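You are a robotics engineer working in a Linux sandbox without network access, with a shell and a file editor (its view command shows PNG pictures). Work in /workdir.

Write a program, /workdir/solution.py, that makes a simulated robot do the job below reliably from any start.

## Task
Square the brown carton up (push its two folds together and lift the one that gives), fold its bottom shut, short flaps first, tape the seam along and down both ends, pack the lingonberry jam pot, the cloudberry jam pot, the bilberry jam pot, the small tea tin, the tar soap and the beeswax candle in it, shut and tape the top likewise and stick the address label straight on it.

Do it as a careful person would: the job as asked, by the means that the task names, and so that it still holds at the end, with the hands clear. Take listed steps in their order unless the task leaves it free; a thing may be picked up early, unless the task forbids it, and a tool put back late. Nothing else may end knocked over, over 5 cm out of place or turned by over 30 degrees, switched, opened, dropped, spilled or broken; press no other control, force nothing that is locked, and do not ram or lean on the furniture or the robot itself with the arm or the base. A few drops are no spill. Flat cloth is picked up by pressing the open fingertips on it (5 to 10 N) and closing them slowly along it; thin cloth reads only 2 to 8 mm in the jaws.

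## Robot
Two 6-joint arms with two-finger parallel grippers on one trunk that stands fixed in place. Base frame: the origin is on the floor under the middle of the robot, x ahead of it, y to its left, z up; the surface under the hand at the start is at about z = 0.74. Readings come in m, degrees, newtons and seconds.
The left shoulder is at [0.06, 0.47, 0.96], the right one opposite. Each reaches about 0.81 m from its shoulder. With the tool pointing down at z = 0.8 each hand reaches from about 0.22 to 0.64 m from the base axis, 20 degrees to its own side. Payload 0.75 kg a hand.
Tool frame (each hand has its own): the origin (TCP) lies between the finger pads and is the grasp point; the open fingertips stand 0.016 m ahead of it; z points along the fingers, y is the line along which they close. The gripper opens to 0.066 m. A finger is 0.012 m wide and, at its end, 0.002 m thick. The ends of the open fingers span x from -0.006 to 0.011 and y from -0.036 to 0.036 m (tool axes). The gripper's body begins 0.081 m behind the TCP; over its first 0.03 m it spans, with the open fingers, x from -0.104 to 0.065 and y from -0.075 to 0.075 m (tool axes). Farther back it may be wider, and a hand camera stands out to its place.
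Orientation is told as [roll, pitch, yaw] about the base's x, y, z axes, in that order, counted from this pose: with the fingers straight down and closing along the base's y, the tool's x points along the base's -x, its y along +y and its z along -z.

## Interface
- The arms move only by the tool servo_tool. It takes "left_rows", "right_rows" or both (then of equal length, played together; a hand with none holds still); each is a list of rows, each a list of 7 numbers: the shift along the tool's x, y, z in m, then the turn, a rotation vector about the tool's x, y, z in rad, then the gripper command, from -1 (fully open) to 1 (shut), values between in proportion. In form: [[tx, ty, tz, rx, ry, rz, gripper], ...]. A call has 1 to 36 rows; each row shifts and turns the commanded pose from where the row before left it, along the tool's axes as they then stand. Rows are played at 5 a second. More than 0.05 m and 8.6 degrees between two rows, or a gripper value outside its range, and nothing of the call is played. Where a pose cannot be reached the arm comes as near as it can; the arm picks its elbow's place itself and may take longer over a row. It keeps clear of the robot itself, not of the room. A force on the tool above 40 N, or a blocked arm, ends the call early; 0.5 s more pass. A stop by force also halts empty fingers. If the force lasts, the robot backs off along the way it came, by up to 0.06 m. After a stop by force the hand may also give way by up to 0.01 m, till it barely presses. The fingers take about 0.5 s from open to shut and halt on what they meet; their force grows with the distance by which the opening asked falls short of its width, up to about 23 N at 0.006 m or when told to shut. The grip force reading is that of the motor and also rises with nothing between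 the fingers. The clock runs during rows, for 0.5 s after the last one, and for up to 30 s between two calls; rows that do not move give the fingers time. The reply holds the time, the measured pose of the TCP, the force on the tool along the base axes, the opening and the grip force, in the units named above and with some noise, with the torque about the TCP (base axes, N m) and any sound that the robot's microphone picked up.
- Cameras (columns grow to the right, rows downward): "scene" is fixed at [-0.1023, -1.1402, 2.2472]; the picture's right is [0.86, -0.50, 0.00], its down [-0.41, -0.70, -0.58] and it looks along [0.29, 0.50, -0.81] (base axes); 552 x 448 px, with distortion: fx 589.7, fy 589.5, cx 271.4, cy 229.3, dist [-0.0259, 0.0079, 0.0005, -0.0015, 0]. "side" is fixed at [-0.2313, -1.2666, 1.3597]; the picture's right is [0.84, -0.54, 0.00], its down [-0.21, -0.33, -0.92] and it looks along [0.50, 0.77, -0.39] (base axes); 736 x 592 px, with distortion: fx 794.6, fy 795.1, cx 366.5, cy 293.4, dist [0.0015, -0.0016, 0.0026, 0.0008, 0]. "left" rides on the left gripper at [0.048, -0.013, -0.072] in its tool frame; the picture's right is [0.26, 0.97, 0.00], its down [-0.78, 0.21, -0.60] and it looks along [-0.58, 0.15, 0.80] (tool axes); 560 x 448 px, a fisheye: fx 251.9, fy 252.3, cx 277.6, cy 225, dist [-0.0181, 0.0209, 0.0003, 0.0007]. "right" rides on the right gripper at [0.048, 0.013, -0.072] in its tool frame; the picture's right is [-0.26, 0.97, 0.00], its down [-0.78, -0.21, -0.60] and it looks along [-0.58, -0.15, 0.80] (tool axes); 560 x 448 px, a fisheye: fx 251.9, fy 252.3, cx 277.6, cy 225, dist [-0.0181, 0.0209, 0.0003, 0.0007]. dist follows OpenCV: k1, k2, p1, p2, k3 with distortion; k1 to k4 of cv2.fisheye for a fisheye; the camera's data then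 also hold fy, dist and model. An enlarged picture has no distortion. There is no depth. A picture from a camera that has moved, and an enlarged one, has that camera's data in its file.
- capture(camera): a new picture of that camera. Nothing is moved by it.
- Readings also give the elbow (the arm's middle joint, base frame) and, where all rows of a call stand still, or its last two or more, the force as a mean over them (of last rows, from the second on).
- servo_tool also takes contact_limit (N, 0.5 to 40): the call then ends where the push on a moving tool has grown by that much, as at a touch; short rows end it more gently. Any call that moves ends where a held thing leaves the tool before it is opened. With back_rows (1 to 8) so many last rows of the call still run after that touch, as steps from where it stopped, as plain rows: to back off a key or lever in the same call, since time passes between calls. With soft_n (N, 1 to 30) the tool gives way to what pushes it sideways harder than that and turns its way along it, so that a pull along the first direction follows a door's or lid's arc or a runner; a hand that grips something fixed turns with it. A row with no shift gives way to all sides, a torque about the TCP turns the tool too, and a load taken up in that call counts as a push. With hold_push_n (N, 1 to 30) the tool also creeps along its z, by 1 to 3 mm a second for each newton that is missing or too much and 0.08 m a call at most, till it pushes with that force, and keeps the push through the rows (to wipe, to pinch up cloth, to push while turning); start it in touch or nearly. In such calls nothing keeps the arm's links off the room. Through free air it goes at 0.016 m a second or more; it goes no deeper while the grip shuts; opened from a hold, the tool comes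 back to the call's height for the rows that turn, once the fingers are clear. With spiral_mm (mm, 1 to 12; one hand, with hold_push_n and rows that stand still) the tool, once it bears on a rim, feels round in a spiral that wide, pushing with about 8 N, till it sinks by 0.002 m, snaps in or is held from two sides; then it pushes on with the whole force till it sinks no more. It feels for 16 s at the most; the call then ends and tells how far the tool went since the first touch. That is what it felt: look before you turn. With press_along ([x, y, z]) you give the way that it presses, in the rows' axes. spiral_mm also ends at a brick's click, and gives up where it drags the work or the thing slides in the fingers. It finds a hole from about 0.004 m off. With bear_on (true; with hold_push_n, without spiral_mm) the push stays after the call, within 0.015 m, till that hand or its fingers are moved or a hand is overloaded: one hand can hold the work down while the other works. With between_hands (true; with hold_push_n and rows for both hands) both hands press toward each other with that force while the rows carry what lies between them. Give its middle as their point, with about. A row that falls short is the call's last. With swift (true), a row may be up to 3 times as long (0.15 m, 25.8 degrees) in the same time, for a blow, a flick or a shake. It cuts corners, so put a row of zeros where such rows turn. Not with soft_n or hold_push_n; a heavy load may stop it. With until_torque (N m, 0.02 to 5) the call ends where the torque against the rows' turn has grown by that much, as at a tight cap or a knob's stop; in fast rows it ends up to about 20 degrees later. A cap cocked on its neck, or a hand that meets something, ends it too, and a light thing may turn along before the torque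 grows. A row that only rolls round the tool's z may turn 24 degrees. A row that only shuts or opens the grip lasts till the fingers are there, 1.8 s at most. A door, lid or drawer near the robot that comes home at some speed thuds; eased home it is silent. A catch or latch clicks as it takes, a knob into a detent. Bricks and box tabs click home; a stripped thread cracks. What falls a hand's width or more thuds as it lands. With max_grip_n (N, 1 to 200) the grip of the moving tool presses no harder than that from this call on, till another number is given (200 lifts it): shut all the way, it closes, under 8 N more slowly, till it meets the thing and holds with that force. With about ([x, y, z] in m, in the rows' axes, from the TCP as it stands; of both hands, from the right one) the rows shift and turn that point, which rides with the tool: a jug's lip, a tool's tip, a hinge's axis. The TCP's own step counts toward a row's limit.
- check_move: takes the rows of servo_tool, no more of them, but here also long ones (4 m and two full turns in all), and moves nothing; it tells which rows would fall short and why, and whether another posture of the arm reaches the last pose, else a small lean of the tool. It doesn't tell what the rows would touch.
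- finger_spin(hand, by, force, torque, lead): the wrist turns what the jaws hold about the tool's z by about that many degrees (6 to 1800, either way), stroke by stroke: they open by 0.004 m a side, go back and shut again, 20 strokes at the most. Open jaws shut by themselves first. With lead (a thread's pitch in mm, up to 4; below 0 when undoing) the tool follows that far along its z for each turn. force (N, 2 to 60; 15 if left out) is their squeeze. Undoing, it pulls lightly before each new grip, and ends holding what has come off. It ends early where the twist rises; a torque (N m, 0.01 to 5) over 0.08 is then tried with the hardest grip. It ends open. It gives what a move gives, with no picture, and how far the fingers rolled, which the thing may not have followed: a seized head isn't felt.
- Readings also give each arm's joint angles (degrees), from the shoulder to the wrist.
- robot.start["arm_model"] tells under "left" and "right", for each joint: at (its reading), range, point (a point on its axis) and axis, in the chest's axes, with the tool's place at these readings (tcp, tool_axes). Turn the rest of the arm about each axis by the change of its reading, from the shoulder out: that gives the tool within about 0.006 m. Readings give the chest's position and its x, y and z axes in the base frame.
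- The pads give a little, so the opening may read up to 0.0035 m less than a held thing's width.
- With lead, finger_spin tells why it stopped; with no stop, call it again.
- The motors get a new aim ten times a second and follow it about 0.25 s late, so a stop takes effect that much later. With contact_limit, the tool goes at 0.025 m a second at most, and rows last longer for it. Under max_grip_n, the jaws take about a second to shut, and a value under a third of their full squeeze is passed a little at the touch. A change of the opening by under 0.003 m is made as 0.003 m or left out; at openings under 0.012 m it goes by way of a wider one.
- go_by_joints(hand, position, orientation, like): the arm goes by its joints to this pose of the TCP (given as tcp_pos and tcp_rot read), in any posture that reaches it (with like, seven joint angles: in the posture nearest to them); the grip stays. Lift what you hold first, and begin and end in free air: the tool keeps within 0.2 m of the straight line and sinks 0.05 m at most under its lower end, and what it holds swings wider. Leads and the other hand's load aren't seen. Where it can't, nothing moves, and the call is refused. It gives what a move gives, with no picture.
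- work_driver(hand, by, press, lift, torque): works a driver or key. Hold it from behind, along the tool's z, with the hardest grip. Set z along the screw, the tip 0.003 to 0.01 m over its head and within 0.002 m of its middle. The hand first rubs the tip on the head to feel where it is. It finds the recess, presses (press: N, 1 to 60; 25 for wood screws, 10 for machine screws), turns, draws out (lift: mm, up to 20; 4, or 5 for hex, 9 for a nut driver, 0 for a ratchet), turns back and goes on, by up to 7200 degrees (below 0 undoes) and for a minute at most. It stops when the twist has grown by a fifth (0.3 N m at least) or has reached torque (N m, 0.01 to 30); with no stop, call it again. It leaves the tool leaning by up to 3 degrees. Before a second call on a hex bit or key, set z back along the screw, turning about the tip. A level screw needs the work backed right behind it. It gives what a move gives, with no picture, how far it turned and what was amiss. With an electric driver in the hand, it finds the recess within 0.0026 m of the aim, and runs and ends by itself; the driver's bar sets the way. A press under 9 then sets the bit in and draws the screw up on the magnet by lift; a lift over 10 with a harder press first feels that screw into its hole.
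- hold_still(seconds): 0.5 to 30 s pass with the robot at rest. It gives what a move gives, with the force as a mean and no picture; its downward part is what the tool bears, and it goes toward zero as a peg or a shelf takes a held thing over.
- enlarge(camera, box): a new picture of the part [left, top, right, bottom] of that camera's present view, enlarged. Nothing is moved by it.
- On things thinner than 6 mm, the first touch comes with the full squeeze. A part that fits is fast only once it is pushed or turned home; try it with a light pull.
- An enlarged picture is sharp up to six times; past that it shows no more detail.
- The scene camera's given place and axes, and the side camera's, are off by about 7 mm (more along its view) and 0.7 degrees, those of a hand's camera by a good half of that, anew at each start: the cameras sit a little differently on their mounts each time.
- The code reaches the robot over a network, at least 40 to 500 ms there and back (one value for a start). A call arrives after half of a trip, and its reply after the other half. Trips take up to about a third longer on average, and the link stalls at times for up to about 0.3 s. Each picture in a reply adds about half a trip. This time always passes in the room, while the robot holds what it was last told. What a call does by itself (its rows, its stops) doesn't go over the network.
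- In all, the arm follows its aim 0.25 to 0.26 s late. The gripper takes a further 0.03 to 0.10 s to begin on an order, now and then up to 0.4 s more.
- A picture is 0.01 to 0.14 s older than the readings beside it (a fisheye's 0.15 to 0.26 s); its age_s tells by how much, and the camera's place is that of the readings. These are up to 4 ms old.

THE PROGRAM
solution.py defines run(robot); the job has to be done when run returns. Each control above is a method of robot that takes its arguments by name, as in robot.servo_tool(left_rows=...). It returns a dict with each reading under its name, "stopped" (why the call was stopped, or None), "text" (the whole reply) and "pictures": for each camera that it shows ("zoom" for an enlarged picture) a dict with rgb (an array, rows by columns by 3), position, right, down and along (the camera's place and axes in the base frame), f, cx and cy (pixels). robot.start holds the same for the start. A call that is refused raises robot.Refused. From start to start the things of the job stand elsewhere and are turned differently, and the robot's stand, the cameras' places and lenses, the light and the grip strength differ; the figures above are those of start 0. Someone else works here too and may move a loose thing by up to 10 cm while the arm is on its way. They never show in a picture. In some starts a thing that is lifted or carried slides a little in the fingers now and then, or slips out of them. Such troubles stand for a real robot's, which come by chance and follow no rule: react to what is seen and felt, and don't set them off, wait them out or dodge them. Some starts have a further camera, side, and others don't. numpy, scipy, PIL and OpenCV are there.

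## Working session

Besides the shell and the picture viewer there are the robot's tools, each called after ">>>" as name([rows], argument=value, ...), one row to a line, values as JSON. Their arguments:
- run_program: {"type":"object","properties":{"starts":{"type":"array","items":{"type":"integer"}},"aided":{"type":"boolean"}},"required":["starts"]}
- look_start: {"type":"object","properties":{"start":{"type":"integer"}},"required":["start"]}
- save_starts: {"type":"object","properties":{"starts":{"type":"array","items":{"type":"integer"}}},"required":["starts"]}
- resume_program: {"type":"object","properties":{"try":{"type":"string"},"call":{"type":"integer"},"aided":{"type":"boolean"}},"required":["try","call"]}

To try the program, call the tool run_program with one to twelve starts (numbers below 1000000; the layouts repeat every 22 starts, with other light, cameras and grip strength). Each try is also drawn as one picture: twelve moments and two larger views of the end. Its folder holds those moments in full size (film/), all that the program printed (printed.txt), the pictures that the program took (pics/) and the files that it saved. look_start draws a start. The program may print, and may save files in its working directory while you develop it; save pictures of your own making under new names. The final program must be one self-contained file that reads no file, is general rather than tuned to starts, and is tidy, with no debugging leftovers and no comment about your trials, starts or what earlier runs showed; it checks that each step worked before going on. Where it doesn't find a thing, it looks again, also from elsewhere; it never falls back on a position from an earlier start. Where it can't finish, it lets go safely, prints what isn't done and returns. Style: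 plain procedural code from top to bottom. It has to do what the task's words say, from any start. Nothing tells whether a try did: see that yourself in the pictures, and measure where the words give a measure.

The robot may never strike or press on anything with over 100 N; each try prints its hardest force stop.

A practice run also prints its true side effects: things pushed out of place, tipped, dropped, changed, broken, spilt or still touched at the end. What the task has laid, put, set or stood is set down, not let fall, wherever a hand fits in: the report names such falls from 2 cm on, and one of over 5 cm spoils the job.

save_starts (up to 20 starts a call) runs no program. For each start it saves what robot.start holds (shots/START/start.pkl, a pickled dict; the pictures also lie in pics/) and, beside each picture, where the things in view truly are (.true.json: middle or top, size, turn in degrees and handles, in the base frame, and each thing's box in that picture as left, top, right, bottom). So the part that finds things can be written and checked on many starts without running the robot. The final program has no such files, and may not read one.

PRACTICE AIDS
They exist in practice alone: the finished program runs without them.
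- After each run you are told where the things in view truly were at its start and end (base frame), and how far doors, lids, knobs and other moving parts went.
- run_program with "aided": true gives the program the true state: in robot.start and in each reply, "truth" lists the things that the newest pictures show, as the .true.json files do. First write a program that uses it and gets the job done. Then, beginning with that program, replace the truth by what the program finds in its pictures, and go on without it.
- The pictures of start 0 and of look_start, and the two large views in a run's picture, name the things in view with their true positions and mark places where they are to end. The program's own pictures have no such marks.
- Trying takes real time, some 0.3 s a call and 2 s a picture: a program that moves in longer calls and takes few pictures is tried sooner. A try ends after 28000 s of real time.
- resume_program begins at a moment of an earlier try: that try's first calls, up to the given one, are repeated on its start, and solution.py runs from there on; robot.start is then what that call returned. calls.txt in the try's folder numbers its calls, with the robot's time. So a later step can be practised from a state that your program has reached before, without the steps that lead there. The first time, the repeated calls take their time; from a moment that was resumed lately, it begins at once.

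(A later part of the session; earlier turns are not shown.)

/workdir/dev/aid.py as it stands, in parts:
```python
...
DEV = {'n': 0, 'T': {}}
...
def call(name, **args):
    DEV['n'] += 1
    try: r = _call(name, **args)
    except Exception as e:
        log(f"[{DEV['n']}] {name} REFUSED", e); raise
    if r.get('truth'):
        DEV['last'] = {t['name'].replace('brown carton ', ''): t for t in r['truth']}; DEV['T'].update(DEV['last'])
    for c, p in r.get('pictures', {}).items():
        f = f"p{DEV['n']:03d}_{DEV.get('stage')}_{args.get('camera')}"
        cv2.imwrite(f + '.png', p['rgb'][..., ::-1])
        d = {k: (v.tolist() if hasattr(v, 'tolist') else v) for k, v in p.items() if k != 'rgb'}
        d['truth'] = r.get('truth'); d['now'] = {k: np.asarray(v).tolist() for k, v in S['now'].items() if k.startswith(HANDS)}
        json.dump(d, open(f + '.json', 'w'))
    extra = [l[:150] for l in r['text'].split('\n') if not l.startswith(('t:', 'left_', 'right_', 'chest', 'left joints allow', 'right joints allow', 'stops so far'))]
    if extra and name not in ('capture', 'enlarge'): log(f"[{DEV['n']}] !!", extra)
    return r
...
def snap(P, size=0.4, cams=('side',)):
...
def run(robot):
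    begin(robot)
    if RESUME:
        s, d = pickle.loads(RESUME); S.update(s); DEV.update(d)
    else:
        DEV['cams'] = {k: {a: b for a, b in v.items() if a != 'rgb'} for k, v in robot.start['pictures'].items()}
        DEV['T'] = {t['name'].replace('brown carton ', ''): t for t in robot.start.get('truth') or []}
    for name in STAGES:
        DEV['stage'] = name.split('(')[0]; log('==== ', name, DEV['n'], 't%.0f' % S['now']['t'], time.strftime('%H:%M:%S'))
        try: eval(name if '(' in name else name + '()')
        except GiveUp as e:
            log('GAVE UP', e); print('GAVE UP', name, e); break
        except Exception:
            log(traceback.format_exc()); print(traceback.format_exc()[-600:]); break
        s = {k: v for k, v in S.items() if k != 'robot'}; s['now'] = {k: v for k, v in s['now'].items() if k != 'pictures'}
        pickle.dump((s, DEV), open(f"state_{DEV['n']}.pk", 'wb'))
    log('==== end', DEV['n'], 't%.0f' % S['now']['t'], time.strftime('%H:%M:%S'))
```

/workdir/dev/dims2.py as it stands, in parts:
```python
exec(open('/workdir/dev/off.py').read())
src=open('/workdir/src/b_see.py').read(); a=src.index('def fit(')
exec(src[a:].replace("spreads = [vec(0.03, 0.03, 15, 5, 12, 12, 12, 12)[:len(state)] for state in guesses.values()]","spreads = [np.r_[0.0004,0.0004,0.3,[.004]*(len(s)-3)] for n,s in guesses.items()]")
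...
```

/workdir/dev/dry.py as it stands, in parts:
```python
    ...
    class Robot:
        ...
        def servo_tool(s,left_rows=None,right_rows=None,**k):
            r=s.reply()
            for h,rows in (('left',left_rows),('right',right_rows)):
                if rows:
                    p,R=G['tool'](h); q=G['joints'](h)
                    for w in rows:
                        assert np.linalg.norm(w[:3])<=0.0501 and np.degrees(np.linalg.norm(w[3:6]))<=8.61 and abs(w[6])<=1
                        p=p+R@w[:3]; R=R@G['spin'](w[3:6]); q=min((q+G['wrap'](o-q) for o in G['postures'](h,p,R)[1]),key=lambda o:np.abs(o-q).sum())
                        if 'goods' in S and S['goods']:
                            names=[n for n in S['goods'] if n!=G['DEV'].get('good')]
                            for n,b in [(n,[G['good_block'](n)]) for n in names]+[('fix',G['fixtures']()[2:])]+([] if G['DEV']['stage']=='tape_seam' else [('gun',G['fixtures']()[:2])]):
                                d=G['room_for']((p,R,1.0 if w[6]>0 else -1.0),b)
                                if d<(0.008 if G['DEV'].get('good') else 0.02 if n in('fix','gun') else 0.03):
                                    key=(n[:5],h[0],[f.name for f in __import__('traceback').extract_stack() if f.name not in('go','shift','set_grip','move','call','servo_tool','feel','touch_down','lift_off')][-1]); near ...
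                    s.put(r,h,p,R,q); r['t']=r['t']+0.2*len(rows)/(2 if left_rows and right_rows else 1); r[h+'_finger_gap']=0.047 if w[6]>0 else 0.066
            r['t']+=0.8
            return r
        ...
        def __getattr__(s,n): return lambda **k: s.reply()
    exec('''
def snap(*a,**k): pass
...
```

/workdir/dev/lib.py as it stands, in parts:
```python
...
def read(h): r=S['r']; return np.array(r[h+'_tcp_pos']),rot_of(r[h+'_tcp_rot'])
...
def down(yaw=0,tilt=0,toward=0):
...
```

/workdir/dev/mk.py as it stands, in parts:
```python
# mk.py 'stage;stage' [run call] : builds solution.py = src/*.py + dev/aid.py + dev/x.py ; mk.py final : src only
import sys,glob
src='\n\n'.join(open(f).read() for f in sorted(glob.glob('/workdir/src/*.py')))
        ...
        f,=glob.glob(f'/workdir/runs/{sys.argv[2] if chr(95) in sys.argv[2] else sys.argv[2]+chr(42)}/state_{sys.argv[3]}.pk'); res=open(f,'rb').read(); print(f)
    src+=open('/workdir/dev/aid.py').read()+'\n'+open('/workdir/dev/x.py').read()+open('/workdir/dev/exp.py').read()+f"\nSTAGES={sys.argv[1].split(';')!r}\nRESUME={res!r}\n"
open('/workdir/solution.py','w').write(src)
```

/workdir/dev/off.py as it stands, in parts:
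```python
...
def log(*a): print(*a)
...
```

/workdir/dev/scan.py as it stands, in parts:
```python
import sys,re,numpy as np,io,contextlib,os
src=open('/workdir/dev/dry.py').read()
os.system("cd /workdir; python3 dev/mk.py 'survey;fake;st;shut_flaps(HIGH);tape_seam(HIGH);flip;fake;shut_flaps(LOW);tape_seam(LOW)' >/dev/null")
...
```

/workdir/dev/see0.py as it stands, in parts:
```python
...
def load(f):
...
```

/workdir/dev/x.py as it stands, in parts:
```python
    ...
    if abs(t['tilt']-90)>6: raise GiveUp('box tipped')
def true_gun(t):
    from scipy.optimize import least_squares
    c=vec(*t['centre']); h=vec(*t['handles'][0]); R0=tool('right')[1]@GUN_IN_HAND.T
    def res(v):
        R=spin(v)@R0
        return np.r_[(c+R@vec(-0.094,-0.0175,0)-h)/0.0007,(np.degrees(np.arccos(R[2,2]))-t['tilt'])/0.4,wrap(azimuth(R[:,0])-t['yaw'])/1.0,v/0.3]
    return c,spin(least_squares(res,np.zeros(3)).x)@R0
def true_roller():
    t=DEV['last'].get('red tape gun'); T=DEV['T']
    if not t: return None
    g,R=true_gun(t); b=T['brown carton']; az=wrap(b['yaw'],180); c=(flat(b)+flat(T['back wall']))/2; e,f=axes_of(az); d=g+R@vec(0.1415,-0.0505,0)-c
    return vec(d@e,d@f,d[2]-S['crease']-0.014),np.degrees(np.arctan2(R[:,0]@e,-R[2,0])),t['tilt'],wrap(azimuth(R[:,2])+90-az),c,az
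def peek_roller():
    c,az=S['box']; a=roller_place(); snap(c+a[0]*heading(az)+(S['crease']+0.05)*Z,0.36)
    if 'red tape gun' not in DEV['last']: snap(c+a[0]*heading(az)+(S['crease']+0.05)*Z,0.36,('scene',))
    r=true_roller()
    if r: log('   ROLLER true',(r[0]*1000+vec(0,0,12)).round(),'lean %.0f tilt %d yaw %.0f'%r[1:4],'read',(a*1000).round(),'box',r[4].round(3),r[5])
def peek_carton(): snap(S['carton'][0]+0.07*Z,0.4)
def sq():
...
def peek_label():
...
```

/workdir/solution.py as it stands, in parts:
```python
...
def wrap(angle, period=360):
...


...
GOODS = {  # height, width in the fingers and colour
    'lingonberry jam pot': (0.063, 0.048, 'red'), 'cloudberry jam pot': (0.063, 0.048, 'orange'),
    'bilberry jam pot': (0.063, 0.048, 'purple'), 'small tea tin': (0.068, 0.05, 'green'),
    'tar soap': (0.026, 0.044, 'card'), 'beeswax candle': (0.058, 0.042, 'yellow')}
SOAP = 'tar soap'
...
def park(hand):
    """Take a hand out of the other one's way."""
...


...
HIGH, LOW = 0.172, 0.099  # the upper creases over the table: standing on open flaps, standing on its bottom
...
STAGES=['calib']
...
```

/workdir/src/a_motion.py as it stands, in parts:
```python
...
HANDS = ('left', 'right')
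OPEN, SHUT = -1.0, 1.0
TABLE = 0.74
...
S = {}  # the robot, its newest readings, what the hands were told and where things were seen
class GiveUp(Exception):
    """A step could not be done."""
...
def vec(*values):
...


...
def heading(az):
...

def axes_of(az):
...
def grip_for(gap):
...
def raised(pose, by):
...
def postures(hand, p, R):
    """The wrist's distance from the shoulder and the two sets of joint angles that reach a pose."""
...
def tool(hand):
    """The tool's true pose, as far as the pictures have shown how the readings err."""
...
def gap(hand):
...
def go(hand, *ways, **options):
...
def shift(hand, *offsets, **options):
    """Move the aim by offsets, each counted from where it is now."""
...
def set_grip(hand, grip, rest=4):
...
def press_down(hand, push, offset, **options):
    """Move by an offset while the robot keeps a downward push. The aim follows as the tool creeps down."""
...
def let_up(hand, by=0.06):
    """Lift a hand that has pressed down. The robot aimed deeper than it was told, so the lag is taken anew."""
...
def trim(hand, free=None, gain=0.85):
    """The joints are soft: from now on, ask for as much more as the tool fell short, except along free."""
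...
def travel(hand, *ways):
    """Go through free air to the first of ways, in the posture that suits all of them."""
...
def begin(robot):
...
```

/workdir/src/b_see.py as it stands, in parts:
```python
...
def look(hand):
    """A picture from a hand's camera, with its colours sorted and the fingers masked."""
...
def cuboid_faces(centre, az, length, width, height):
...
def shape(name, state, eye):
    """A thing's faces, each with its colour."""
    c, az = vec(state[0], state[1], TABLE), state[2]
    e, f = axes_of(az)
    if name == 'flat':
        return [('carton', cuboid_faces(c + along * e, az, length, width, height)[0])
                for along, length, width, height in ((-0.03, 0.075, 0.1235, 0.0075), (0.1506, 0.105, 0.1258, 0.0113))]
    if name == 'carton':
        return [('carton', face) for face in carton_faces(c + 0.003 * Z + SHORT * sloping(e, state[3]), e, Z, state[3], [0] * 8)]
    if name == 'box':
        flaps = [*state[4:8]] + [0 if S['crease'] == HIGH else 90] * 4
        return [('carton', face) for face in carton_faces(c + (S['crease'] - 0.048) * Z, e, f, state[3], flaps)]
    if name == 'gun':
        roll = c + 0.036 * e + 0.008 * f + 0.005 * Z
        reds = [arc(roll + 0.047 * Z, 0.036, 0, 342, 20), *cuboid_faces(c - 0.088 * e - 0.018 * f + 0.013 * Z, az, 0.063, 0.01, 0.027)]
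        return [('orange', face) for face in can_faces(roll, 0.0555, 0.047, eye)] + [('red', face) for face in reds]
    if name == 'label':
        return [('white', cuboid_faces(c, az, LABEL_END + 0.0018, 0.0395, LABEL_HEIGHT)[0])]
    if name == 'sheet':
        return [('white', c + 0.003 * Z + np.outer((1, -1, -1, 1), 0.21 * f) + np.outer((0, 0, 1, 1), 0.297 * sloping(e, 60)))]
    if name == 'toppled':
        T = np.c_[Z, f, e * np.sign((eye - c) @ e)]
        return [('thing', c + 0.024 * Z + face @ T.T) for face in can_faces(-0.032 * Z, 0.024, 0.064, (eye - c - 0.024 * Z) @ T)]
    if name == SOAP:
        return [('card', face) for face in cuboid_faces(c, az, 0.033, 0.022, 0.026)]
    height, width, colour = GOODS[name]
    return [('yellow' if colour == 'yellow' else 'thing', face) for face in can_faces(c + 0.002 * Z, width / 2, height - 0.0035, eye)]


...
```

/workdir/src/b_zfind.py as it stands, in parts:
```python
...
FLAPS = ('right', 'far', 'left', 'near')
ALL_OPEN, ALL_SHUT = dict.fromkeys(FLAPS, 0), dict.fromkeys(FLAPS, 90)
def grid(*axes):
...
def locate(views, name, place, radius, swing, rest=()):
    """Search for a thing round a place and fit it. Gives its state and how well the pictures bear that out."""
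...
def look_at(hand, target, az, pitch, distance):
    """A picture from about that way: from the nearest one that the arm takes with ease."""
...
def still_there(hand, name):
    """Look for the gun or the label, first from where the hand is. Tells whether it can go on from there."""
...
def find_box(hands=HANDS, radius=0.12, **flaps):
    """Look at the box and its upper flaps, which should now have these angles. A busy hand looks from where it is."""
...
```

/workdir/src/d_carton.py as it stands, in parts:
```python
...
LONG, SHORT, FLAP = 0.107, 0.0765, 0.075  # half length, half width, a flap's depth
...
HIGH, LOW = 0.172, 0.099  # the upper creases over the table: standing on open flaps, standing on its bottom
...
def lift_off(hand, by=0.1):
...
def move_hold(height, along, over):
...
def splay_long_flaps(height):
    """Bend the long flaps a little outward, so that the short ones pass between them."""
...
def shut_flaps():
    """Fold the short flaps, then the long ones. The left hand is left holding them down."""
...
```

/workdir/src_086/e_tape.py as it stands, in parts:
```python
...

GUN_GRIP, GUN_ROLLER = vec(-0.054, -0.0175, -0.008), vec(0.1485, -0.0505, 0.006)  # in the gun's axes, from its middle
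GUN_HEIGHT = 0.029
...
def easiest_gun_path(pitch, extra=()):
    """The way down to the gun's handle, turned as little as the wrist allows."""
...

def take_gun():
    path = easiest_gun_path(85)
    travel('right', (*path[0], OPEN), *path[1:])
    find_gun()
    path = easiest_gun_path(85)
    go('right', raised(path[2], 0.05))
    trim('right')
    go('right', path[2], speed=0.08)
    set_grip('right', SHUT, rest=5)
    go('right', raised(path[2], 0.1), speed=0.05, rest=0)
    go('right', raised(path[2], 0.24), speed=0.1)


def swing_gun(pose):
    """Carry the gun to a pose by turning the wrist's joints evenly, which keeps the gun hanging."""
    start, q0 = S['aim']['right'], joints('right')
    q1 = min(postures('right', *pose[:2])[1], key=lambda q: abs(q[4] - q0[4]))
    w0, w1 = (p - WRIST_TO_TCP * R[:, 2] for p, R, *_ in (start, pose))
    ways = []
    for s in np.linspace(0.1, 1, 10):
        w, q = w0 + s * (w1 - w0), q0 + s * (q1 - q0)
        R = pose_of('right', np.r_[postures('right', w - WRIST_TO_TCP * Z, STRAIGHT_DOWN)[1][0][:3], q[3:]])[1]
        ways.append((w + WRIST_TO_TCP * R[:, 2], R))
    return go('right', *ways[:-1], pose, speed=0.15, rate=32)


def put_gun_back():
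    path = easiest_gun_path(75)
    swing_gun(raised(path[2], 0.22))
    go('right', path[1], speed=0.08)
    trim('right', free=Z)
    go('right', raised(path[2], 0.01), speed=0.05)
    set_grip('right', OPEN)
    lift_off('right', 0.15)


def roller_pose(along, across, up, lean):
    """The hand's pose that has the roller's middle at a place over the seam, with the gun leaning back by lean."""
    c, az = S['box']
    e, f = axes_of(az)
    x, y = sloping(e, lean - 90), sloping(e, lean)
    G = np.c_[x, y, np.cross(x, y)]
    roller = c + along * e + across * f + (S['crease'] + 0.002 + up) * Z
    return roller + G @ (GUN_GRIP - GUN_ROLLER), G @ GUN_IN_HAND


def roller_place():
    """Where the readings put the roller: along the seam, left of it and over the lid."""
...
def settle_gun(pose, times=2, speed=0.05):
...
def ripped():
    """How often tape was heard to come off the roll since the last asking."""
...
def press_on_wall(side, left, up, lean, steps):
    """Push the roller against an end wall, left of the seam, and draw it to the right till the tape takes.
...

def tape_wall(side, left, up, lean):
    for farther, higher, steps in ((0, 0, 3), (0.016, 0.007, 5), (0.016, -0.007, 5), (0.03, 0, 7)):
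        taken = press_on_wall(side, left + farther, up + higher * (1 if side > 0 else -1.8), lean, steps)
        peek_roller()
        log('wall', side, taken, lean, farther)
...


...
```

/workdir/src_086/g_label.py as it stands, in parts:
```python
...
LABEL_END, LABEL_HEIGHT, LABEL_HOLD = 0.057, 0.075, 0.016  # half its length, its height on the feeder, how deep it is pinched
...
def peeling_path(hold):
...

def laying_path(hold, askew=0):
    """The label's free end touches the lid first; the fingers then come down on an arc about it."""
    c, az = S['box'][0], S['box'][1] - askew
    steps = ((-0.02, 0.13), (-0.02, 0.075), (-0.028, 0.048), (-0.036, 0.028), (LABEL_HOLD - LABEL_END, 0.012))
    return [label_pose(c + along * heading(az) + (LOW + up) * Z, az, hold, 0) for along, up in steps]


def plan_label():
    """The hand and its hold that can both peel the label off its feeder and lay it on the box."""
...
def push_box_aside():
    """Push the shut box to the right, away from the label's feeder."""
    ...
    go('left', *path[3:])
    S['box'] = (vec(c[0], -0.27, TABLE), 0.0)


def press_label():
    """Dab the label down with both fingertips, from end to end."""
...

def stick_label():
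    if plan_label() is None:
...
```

```bash
cd /workdir && cat > /tmp/ed1.py <<'EOF'
import re
p='/workdir/src/e_tape.py'; s=open(p).read()
s=s.replace("vec(0.1485, -0.0505, 0.006)","vec(0.1465, -0.0535, -0.017)")
a=s.index("def take_gun():"); b=s.index("def swing_gun(")
s=s[:a]+'''def holding_gun():
    return S['grip']['right'] == SHUT and 0.014 < gap('right') < 0.03


def take_gun():
    """Lift the gun by its handle. Should it slip out, it is taken anew and later put back where it lay first."""
    home = None
    for _ in range(6):
        path = easiest_gun_path(85)
        travel('right', (*path[0], OPEN), *path[1:])
        if not still_there('right', 'gun'):
            continue
        home, grasp = home or S['gun'], easiest_gun_path(85)[2]
        go('right', raised(grasp, 0.05))
        trim('right')
        if go('right', grasp, speed=0.08):
            set_grip('right', SHUT, rest=5)
        if holding_gun() and go('right', raised(grasp, 0.1), speed=0.05, rest=0):
            go('right', raised(grasp, 0.24), speed=0.1)
        if holding_gun():
            S['gun'], S['gun in hand'] = home, True
            return
        go('right', (*raised(grasp, 0.16), OPEN), rest=5)
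    raise GiveUp('the tape gun could not be taken')


'''+s[b:]
s=s.replace("""    set_grip('right', OPEN)
    lift_off('right', 0.15)
""","""    set_grip('right', OPEN)
    lift_off('right', 0.15)
    S['gun in hand'] = False
""")
a=s.index("def tape_wall(");
s=s[:a]+'''def tape_wall(side, left, lean):
    for farther, up, steps in ((0, -0.016, 5), (0.016, -0.01, 6), (0.016, -0.022, 6), (0.03, -0.014, 7), (0.03, -0.003, 7)):
        if not holding_gun():
            break
        taken = press_on_wall(side, left + farther, up + 0.004 * (side < 0), lean, steps)
        peek_roller()
        log('wall', side, taken, lean, farther)
        if taken:
            return
    raise GiveUp('the tape does not take on an end wall')


def find_seam(push):
    """Press the roller on the lid, left of the seam, and draw it to the right till the tape takes; then centre it."""
    f = heading(S['box'][1] + 90)
    press_down('right', push, 0 * Z, rest=10)
    peek_roller()
    for step, aside in enumerate([-0.005] * 8 + [0.06] + [-0.005] * 5):
        if ripped():
            log('   top found', step, (roller_place() * 1000).round())
            return press_down('right', push, -(0.009 if step else 0.005) * f)
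        press_down('right', push, aside * f)
    raise GiveUp('the tape does not take on the seam')


def roll_along(to, push):
    """Roll over the lid with a steady push till the tape has taken at to. Where it doesn't, go back and try a little aside."""
    e, f = axes_of(S['box'][1])
    press_down('right', push, 0 * Z, rest=6)
    (taken, _, level), asides = roller_place(), [-0.011, 0.022, -0.032, 0.042, -0.021]
    for _ in range(60):
        press_down('right', push, -0.012 * e, speed=0.04)
        trim('right', free=e, gain=0.4)
        (along, _, up), count = roller_place(), ripped()
        log('   top at', (roller_place() * 1000).round(), count)
        taken = along if count else taken
        over_edge = up < level - 0.007 and along < -0.085
        if taken < to or (taken < to + 0.02 and (along < to - 0.014 or over_edge)):
            return
        if along < taken - 0.03 or over_edge:
            peek_roller()
            if not asides or not holding_gun():
                break
            press_down('right', push, (taken - along + 0.005) * e + asides.pop(0) * f, speed=0.04)
    raise GiveUp('the tape does not take all along the seam')


def cut_tape():
    """Tip the gun forward on the near wall till its blade cuts, and draw it away."""
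    wall, across, up = roller_place()
    for off in (0.007, 0.001, -0.005):
        go('right', *[roller_pose(wall - off - out, across, up - 0.012, lean) for lean, out in ((45, 0), (32, 0), (24, 0.002), (16, 0.001))],
           roller_pose(wall - 0.04, across, -0.03, 25), speed=0.04, rate=15)
        log('cut low', 'snap' in S['heard'])
        go('right', roller_pose(wall - 0.04, across, 0.07, 15), speed=0.06, rate=20)
        log('cut', 'snap' in S['heard'])
        if 'snap' in S['heard']:
            return
        go('right', roller_pose(wall - 0.04, across, up - 0.012, 45), speed=0.06, rate=20)
    raise GiveUp('the tape is not cut')


def tape_seam():
    """Tape up the far wall, along the seam and down the near wall, while the left hand keeps the flaps down."""
    height, f = S['crease'], heading(S['box'][1] + 90)
    take_gun()
    swing_gun(roller_pose(0.06, -0.2, 0.08, 10))
    lean = next(a for a in range(8, 60) if postures('right', *roller_pose(LONG + 0.02, 0, -0.02, a))[0] < 0.563)
    go('right', roller_pose(LONG + 0.02, -0.04, 0.07, lean + 8))
    settle_gun(roller_pose(LONG + 0.036, 0.008, 0.04, lean + 6), times=1, speed=0.1)
    tape_wall(1, 0.008, lean)
    wall, across, _ = roller_place()
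    log('wall at', wall - LONG, across)
    go('right', roller_pose(wall + 0.012, across, 0, 15), roller_pose(wall + 0.006, across, 0.034, 12), speed=0.04, rate=15)
    settle_gun(roller_pose(np.clip(wall - 0.005, 0.088, 0.1), across + 0.004, 0.03, 10), times=1)
    find_seam(4)
    peek_roller()
    roll_along(0.028, 4)
    peek_roller()
    move_hold(height, -0.04, -0.052)
    roll_along(-0.095, 3)
    peek_roller()
    along, across, _ = roller_place()
    let_up('right', 0.045)
    move_hold(height, -0.015, 0.005)
    go('right', roller_pose(along - 0.03, across, 0.04, 10), speed=0.05)
    settle_gun(roller_pose(-LONG - 0.036, across + 0.012, 0.03, 61), times=1)
    tape_wall(-1, across + 0.012, 61)
    cut_tape()
    let_up('left', 0.08)
    shift('left', 0.05 * Z + 0.1 * f)
    go('right', roller_pose(-0.05, -0.2, 0.07, 10))
    put_gun_back()
    find_box(**ALL_SHUT)
    if min(S['flaps'].values()) < 60:
        raise GiveUp('the tape does not hold the flaps down')
'''
open(p,'w').write(s)

p='/workdir/src/g_label.py'; s=open(p).read()
s=s.replace("def laying_path(hold, askew=0):","def laying_path(hold):").replace("    c, az = S['box'][0], S['box'][1] - askew\n","    c, az = S['box']\n")
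s=s.replace("""    S['box'] = (vec(c[0], -0.27, TABLE), 0.0)
""","""    S['box'] = (vec(c[0], -0.27, TABLE), 0.0)
    find_box()
""")
a=s.index("def stick_label():")
s=s[:a]+'''def peel_label():
    """Pinch the label's free end and peel it off the feeder. Gives the hand and its hold."""
    for attempt in range(6):
        if plan_label() is None and S['box'][0][1] > -0.24:
            push_box_aside()
        plan = plan_label()
        log('label plan', plan)
        if plan is None:
            raise GiveUp('the label is out of reach')
        hand, hold = plan
        park('left' if hand == 'right' else 'right')
        travel(hand, *peeling_path(hold), *laying_path(hold))
        if not still_there(hand, 'label'):
            continue
        go(hand, peeling_path(hold)[1])
        trim(hand)
        if not still_there(hand, 'label'):
            continue
        peel = peeling_path(hold)
        go(hand, peel[1], peel[2], speed=0.04)
        set_grip(hand, SHUT, rest=5)
        go(hand, *peel[3:], speed=0.05)
        support = locate([look(hand)], 'label', S['label'], 0.012, 0)[1]
        log('   label left on feeder', support)
        if support < 0.6:
            return hand, hold
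    raise GiveUp('the label does not come off its feeder')


def stick_label():
    hand, hold = peel_label()
    lay = laying_path(hold)
    go(hand, *lay[:2], speed=0.1)
    trim(hand)
    peek_label(hand)
    go(hand, *lay[2:], speed=0.03)
    press_down(hand, 3, 0 * Z, rest=7)
    peek_label(hand)
    p, R = S['aim'][hand]
    go(hand, (p + 0.006 * Z, R, grip_for(0.012)), rest=4)
    shift(hand, 0.004 * Z - 0.045 * heading(S['box'][1]), speed=0.03)
    lift_off(hand)
    press_label()
    c, az = S['box']
    state, support = locate([look_at('right', c + LOW * Z, az, 80, 0.2)], 'stuck', (c, az), 0.04, 15)
    log('   stuck', state, support)
    if support < 0.5:
        raise GiveUp('the label is not seen on the lid')
    if abs(state[2] - az) > 10:
        raise GiveUp('the label sits askew')
'''
open(p,'w').write(s)

p='/workdir/src/b_see.py'; s=open(p).read()
s=s.replace("""    if name == 'label':
        return [('white', cuboid_faces(c, az, LABEL_END + 0.0018, 0.0395, LABEL_HEIGHT)[0])]
""","""    if name in ('label', 'stuck'):
        return [('white', cuboid_faces(c, az, LABEL_END + 0.0018, 0.0395, LABEL_HEIGHT if name == 'label' else LOW)[0])]
""")
open(p,'w').write(s)

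open('/workdir/src/z_run.py','w').write('''# ---------------------------------------------------------------- the job

def let_go():
    """Take the hands off the work, put the gun back and park them."""
    for hand in HANDS:
        if tool(hand)[0][2] < 1:
            if not (hand == 'right' and S.get('gun in hand')):
                set_grip(hand, OPEN)
            shift(hand, 0.12 * Z, speed=0.08)
    if S.get('gun in hand') and holding_gun():
        go('right', roller_pose(-0.05, -0.2, 0.07, 10))
        put_gun_back()
    for hand in HANDS:
        park(hand)


def shut_top():
    park('left')
    splay_long_flaps(LOW)
    find_box()
    shut_flaps()


def run(robot):
    begin(robot)
    steps = [('finding the things', survey), ('making room', clear_work_area), ('squaring the carton up', square_up),
             ('standing it up', stand_up), ('folding its bottom shut', shut_flaps), ('taping its bottom', tape_seam),
             ('turning it over', turn_over), ('packing it', pack), ('folding its top shut', shut_top),
             ('taping its top', tape_seam), ('labelling it', stick_label)]
    try:
        while steps:
            steps[0][1]()
            del steps[0]
        print('The box is packed, taped and labelled.')
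    except (GiveUp, robot.Refused) as trouble:
        print(f'Stopped: {trouble}. Not done: ' + ', '.join(name for name, _ in steps) + '.')
    try:
        let_go()
    except (GiveUp, robot.Refused) as trouble:
        print(f'The hands could not be parked: {trouble}.')
''')
EOF
python3 /tmp/ed1.py; cat dev/src.py; cat dev/geo.py | head -30; cat dev/t11.py | head -40
```

```text
import glob,sys,numpy as np
exec('\n'.join(open(f).read() for f in sorted(glob.glob('/workdir/src/*.py'))))
np.set_printoptions(precision=3,suppress=True,linewidth=160)
def easy(h,ways): return round(max(ease_along(h,q,ways) for q in postures(h,*ways[0][:2])[1]))
import numpy as np, cv2, json, glob, pickle
from scipy.spatial.transform import Rotation as Rot
def cam_axes(p): return np.array([p['right'],p['down'],p['along']],float)
def project(p,X):
    d=(np.atleast_2d(X)-np.array(p['position']))@cam_axes(p).T
    fy=p.get('fy',p['f'])
    if p.get('model')=='fisheye':
        r=np.hypot(d[:,0],d[:,1])+1e-12; th=np.arctan2(r,d[:,2]); k=p['dist']
        td=th*(1+k[0]*th**2+k[1]*th**4+k[2]*th**6+k[3]*th**8)
        x,y=d[:,0]*td/r,d[:,1]*td/r
    else:
        x,y=d[:,0]/d[:,2],d[:,1]/d[:,2]
        if p.get('model')=='radial':
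            k=p['dist']; r2=x*x+y*y; s=1+k[0]*r2+k[1]*r2*r2
            x,y=x*s+2*k[2]*x*y+k[3]*(r2+2*x*x), y*s+k[2]*(r2+2*y*y)+2*k[3]*x*y
    return np.c_[p['cx']+p['f']*x,p['cy']+fy*y]
def rays(p,uv):
    uv=np.atleast_2d(uv).astype(float)
    x=(uv[:,0]-p['cx'])/p['f']; y=(uv[:,1]-p['cy'])/p.get('fy',p['f'])
    if p.get('model')=='fisheye':
        td=np.hypot(x,y)+1e-12; th=td.copy(); k=p['dist']
        for _ in range(8): th=td/(1+k[0]*th**2+k[1]*th**4+k[2]*th**6+k[3]*th**8)
        d=np.c_[x/td*np.sin(th),y/td*np.sin(th),np.cos(th)]
    else:
        if p.get('model')=='radial':
            k=p['dist']; x0,y0=x,y
            for _ in range(6):
                r2=x*x+y*y; s=1+k[0]*r2+k[1]*r2*r2
                x,y=(x0-2*k[2]*x*y-k[3]*(r2+2*x*x))/s,(y0-k[2]*(r2+2*y*y)-2*k[3]*x*y)/s
        d=np.c_[x,y,np.ones_like(x)]; d/=np.linalg.norm(d,axis=1)[:,None]
exec(open('/workdir/dev/off.py').read()); from boxcases import box_cases
rng=np.random.default_rng(0); ims=[]; np.set_printoptions(precision=0)
def expect(c,prev):
    f=dict(prev)
    if c['state'] in('taped','held'): f=dict.fromkeys(f,90)
    if c['state']=='left': f.update(far=85,near=85,left=35 if prev['left']<20 else 45)
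    if c['state']=='far': f['far' if prev['far']<42 else 'near']=50
    return f
for run in sys.argv[1:]:
    prev=dict.fromkeys(FLAPS,0)
    for c in box_cases(run):
        if c['state']=='packing': continue
        if c['state']=='open' and c['flaps']['left']<10 and c['flaps']['far']<10: prev=dict.fromkeys(FLAPS,0)
        S.clear(); S.update(pickle.load(open(f'dev/S_{run}.pk','rb'))); V=[vload(f) for f in c['files']]
        S['crease']=LOW if c['low'] else HIGH; S['box']=(vec(*c['c'])+np.r_[rng.uniform(-.08,.08,2),0],c['az']+rng.uniform(-8,8)); S['flaps']=expect(c,prev); t0=time.time()
        s,sup=read_box(V[:1] if c['state'] in ('left','held') and os.environ.get('ONE') else V); tf=vec(*[c['flaps'][k] for k in FLAPS]); prev=c['flaps']
        d=(s[:2]-c['c'][:2])*1000; bad=np.abs(d).max()>7.5 or abs(s[2]-c['az'])>2.5 or np.abs(np.minimum(s[4:],78)-np.minimum(tf,78)).max()>10
        if bad or os.environ.get('ALL'): print(run[4:],c['state'],c['n'],'L'*c['low'],d,'%.1f %.0f'%(s[2]-c['az'],s[3]),s[4:],tf.round(),'%.2f %.1fs'%(sup,time.time()-t0),'BAD'*int(bad))
        if bad: ims+=[cv2.putText(draw(v,{'box':s},1),f"{run[4:]} {c['state']} {c['n']}",(30,30),0,.6,(0,255,255),2) for v in V]
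if ims: mont(ims[:12],'/tmp/m%s.png'%os.environ.get('ONE',''),4,0.85)
```

```bash
cd /workdir && ls src && grep -c "" src/z_run.py && grep -n "def peel_label\|def holding_gun\|'stuck'" src/*.py && ls runs/085_start8 | sed -E 's/[0-9]+/N/' | sort | uniq -c | sort -rn | head -30
```

```text
a_motion.py
b_see.py
b_zfind.py
c_goods.py
d_carton.py
e_tape.py
f_flip.py
g_label.py
z_run.py
40
src/b_see.py:129:    if name in ('label', 'stuck'):
src/e_tape.py:19:def holding_gun():
src/g_label.py:73:def peel_label():
src/g_label.py:117:    state, support = locate([look_at('right', c + LOW * Z, az, 80, 0.2)], 'stuck', (c, az), 0.04, 15)
     34 pN_tape_seam_side.png
     34 pN_tape_seam_side.json
     18 pN_shut_flaps_side.png
     18 pN_shut_flaps_side.json
     16 pN_pack_right.png
     16 pN_pack_right.json
     15 state_N.pk
     14 pN_pack_side.png
     14 pN_pack_side.json
     10 pN_sq_side.png
     10 pN_sq_side.json
     10 pN_shut_flaps_scene.png
     10 pN_shut_flaps_scene.json
     10 pN_shut_flaps_right.png
     10 pN_shut_flaps_right.json
      8 pN_lab_side.png
      8 pN_lab_side.json
      8 pN_lab_scene.png
      8 pN_lab_scene.json
      8 pN_clear_work_area_right.png
      8 pN_clear_work_area_right.json
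      7 pN_flip_side.png
      7 pN_flip_side.json
      6 pN_shut_flaps_left.png
      6 pN_shut_flaps_left.json
      5 pN_survey_right.png
      5 pN_survey_right.json
      5 pN_place_carton_side.png
      5 pN_place_carton_side.json
      5 pN_place_carton_scene.png
```

```bash
cd /workdir && cp dev/exp.py dev/exp_calib.py && echo > dev/exp.py && python3 - <<'EOF'
old=open('/workdir/dev/x.py').read()
gun=old[old.index('def true_gun(t):'):old.index('def peek_carton()')].replace("""def peek_roller():
""","""def peek_roller():
    if 'roller' not in PEEK or not DEV['T']: return log('   roller read',(roller_place()*1000).round())
""").replace("vec(0.1415,-0.0505,0)","vec(0.1415,-0.0505,0)")
new='''np.set_printoptions(precision=3,suppress=True,linewidth=200)
def flat(t): return vec(*t['centre'][:2],TABLE)
def peek(height):
    if 'box' in PEEK: snap(S['box'][0]+height*Z,0.4)
def peek_carton():
    if 'carton' in PEEK: snap(S['carton'][0]+0.07*Z,0.4)
def peek_label(hand=None):
    if 'label' not in PEEK: return
    if hand: call('capture',camera=hand)
    snap(S['box'][0]+0.13*Z,0.25,('scene',)); t=DEV['T'].get('address label')
    if t: log('   LABEL',t['centre'],t['yaw'],t['tilt'],t['foot_top_z'],'address label' in DEV['last'])
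def fresh_truth(name,n0):
    t=DEV['T'].get(name); return t if t and t.get('n',0)>n0 else None
def off_by(place,t,add=0,period=360):
    return '?' if not t or place is None else '%+.0f,%+.0f'%tuple((place[0][:2]-flat(t)[:2])*1000)+(',%+.1f'%wrap(place[1]-t['yaw']-add,period) if period else '')+(' TILT %d'%t['tilt'] if 8<t.get('tilt',0) and 'carton' not in t['name'] and 'gun' not in t['name'] else '')
def shadow(name,tell):
    real=globals()[name]
    def f(*a,**k):
        n0,t0=DEV['n'],time.process_time()
        try: return real(*a,**k)
        finally:
            try:
                if DEV['T']: log('  ERR',name,tell(n0,*a,**k),'cpu %.0f'%(time.process_time()-t0))
            except Exception as e: log('  ERR',name,'failed',repr(e))
    globals()[name]=f
def tell_goods(n0): return ' | '.join(n[:4]+' '+off_by(p,fresh_truth(n,n0),0,180*(n==SOAP)) for n,p in S['goods'].items())
def tell_carton(n0):
    t=fresh_truth('brown carton',n0); w=fresh_truth('right wall',n0)
    return off_by(S['carton'],t)+' wall %.0f/%s'%(S['wall angle'],w and w['now'])+' at %s %.0f'%(S['carton'][0][:2],S['carton'][1])
def tell_thing(n0,hand,name): return name+' '+off_by(S[name],fresh_truth({'gun':'red tape gun','label':'address label'}[name],n0),90*(name=='label'))
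def tell_box(n0,*a,**k):
    T=DEV['T']; t,b=fresh_truth('brown carton',n0),fresh_truth('back wall',n0); high=S['crease']==HIGH
    if t and b: d=off_by(S['box'],dict(name='carton',centre=(flat(t)+flat(b))/2,yaw=t['yaw']),0,180)+' tilt %d'%t['tilt']
    else: d='?'
    names=dict(zip(('far','near','left','right'),('left','right','front','back') if high else ('right','left','front','back')))
    fl={k:fresh_truth(f"{n} {'bottom' if high else 'top'} flap",n0) for k,n in names.items()}
    return d+' '+' '.join('%s%.0f/%s'%(k[0],S['flaps'][k],'%.0f'%fl[k]['now'] if fl[k] else '?') for k in names)+' at %s %.0f'%(S['box'][0][:2],S['box'][1])
shadow('survey',lambda n0: ' | '.join([tell_goods(n0),tell_carton(n0),tell_thing(n0,0,'gun'),tell_thing(n0,0,'label')]))
shadow('find_goods',tell_goods)
shadow('find_good',lambda n0,hand,name: name[:4]+' '+off_by(S['goods'][name],fresh_truth(name,n0),0,180*(name==SOAP)))
shadow('find_carton',tell_carton); shadow('find_tube',tell_carton); shadow('still_there',tell_thing); shadow('find_box',tell_box)
'''
open('/workdir/dev/x.py','w').write(new+gun)
a=open('/workdir/dev/aid.py').read()
a=a.replace("DEV['last'] = {t['name'].replace('brown carton ', ''): t for t in r['truth']}; DEV['T'].update(DEV['last'])",
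 "DEV['last'] = {t['name'].replace('brown carton ', ''): dict(t, n=DEV['n']) for t in r['truth']}\n        if r.get('pictures'): DEV['T'].update(DEV['last'])")
a=a.replace("""        d['truth'] = r.get('truth');""","""        d['S'] = {k: pickle.dumps(S[k]).hex() for k in ('offsets', 'box', 'flaps', 'crease', 'carton', 'goods', 'gun', 'label', 'wall angle') if k in S}
        d['truth'] = r.get('truth');""")
a=a.replace("""    log('==== end',""","""    if STAGES[-1] == 'stick_label' and 'goods' in S:
        try: let_go()
        except Exception: log(traceback.format_exc())
    log('==== end',""")
a=a.replace("""        except GiveUp as e:""","""        except (GiveUp, robot.Refused) as e:""")
open('/workdir/dev/aid.py','w').write(a)
m=open('/workdir/dev/mk.py').read()
m=m.replace("import sys,glob","import sys,glob,os").replace("RESUME={res!r}\\n","RESUME={res!r}\\nPEEK={os.environ.get('PEEK','')!r}\\n")
open('/workdir/dev/mk.py','w').write(m)
open('/workdir/dev/ALL','w').write('survey;clear_work_area;square_up;stand_up;shut_flaps;tape_seam;turn_over;pack;shut_top;shut_flaps;tape_seam;stick_label'.replace('shut_top;shut_flaps','shut_top'))
EOF
cat dev/ALL; PEEK=roller,label python3 dev/mk.py "$(cat dev/ALL)" && python3 -m pyflakes solution.py 2>/dev/null | head; python3 -c "
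import ast,builtins
src=open('/workdir/solution.py').read(); G={}; exec(src,G)
t=ast.parse(src)
import symtable
def walk(s):
    for y in s.get_symbols():
        if y.is_global() and y.is_referenced() and y.get_name() not in G and not hasattr(builtins,y.get_name()): print('undefined',s.get_name(),y.get_name())
    for c in s.get_children(): walk(c)
walk(symtable.symtable(src,'x','exec'))
"
```

```text
survey;clear_work_area;square_up;stand_up;shut_flaps;tape_seam;turn_over;pack;shut_top;tape_seam;stick_labelundefined top name
```

```bash
cd /workdir && cp dev/dry.py dev/dry_old.py && python3 - <<'EOF'
s=open('/workdir/dev/dry.py').read()
a=s.index("    exec('''"); b=s.index("''',G)")
s=s[:a]+"""    G['START']=int(start)
    exec('''
OFFS={0:(0,-.035),1:(0,0),2:(-.05,.03),3:(0,0),4:(-.02,.08),5:(-.045,-.04),6:(.0,.13),7:(-.045,-.09),8:(0,0),9:(.03,.1),10:(.03,-.07),11:(0,.15),12:(.05,.15),13:(0,-.1),14:(.01,.1),15:(.02,-.1),16:(.04,.04),17:(-.02,.07),18:(.05,.15),19:(-.01,.02),20:(-.02,.02),21:(-.01,-.03)}
def snap(*a,**k): pass
def look(h): return {}
def read_survey(views):
    T=DEV['T']; S['toppled']=set(); S['wall angle']=2
    S['goods']={n:(flat(T[n]),T[n]['yaw']) for n in GOODS}
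    S['gun']=(flat(T['red tape gun']),T['red tape gun']['yaw']); S['label']=(flat(T['address label']),T['address label']['yaw']+90)
    S['carton']=(flat(T['brown carton']),T['brown carton']['yaw']); dx,dy=OFFS[START%22]
    S['sheet']=(vec(0.7+dx,-0.36+dy,TABLE),0.)
    S['table']=grid(np.arange(0.25+dx+0.035,0.72,0.005),np.arange(-0.9+dy,0.29+dy-0.035,0.005),[TABLE])
    import os
    if os.path.exists(f'/workdir/dev/scene_{START%22}.pk'): S.update(pickle.load(open(f'/workdir/dev/scene_{START%22}.pk','rb')))
    if os.environ.get('JIT'):
        rng=np.random.default_rng([int(os.environ['JIT']),START]); j=lambda p,s=.004:(p[0]+rng.normal(0,s,3)*(1,1,0),p[1]+rng.normal(0,1))
        S['goods']={n:j(p) for n,p in S['goods'].items()}; S.update({k:j(S[k]) for k in('gun','label','carton','sheet')})
    DEV['T']={}
    return []
def locate(views,name,place,radius,swing,rest=()): return vec(*place[0][:2],place[1],*rest),(0 if name=='label' and radius<.02 else 1)
def find_tube():
    O,az=S['carton']; look_at('right',O+0.05*heading(az)+0.04*Z,az+125,45,0.28)
def read_box(views,radius): return vec(*S['box'][0][:2],S['box'][1],90,*(S['flaps'][k] for k in FLAPS)),1
_pu=pick_up
def pick_up(h,n,p): DEV['good']=n; return _pu(h,n,p)
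_pc=place_carton
def place_carton(): DEV['good']=None; _pc()
_sf=shut_flaps
def shut_flaps(): DEV['good']=None; _sf()
_bp=best_push
def best_push():
    r=_bp(); log('PUSH',r and (r[1][0][:2].round(2),round(r[1][1]))); return r
def peek_roller(): pass
def peek_label(*a): pass
def holding_gun(): return True
def ripped():
    names=[f.name for f in traceback.extract_stack()]; S['heard']='snap'
    if 'press_on_wall' in names: return abs(roller_place()[0])<LONG+0.004
    return 1
_sg=shift_good
def shift_good(n,*a):
    b=S['goods'][n][0]; _sg(n,*a); log('MOVE',n[:5],b[:2].round(2),S['goods'][n][0][:2].round(2))
"""+s[b:]
s=s.replace("p,R=G['tool'](h)","p,R=G['read_tool'](h)")
open('/workdir/dev/dry.py','w').write(s)
EOF
python3 dev/dry.py 8 11
```

```text
8 cpu 3 M7 P2 | label plan ('right', (38, 0, -90)) | ==== end 619 t1295 02:51:14 | NEAR lingo l pop_open 12
11 cpu 3 M8 P1 | label plan ('left', (30, 0, 90)) | ==== end 610 t1245 02:51:17 | E r fold_over -6
```

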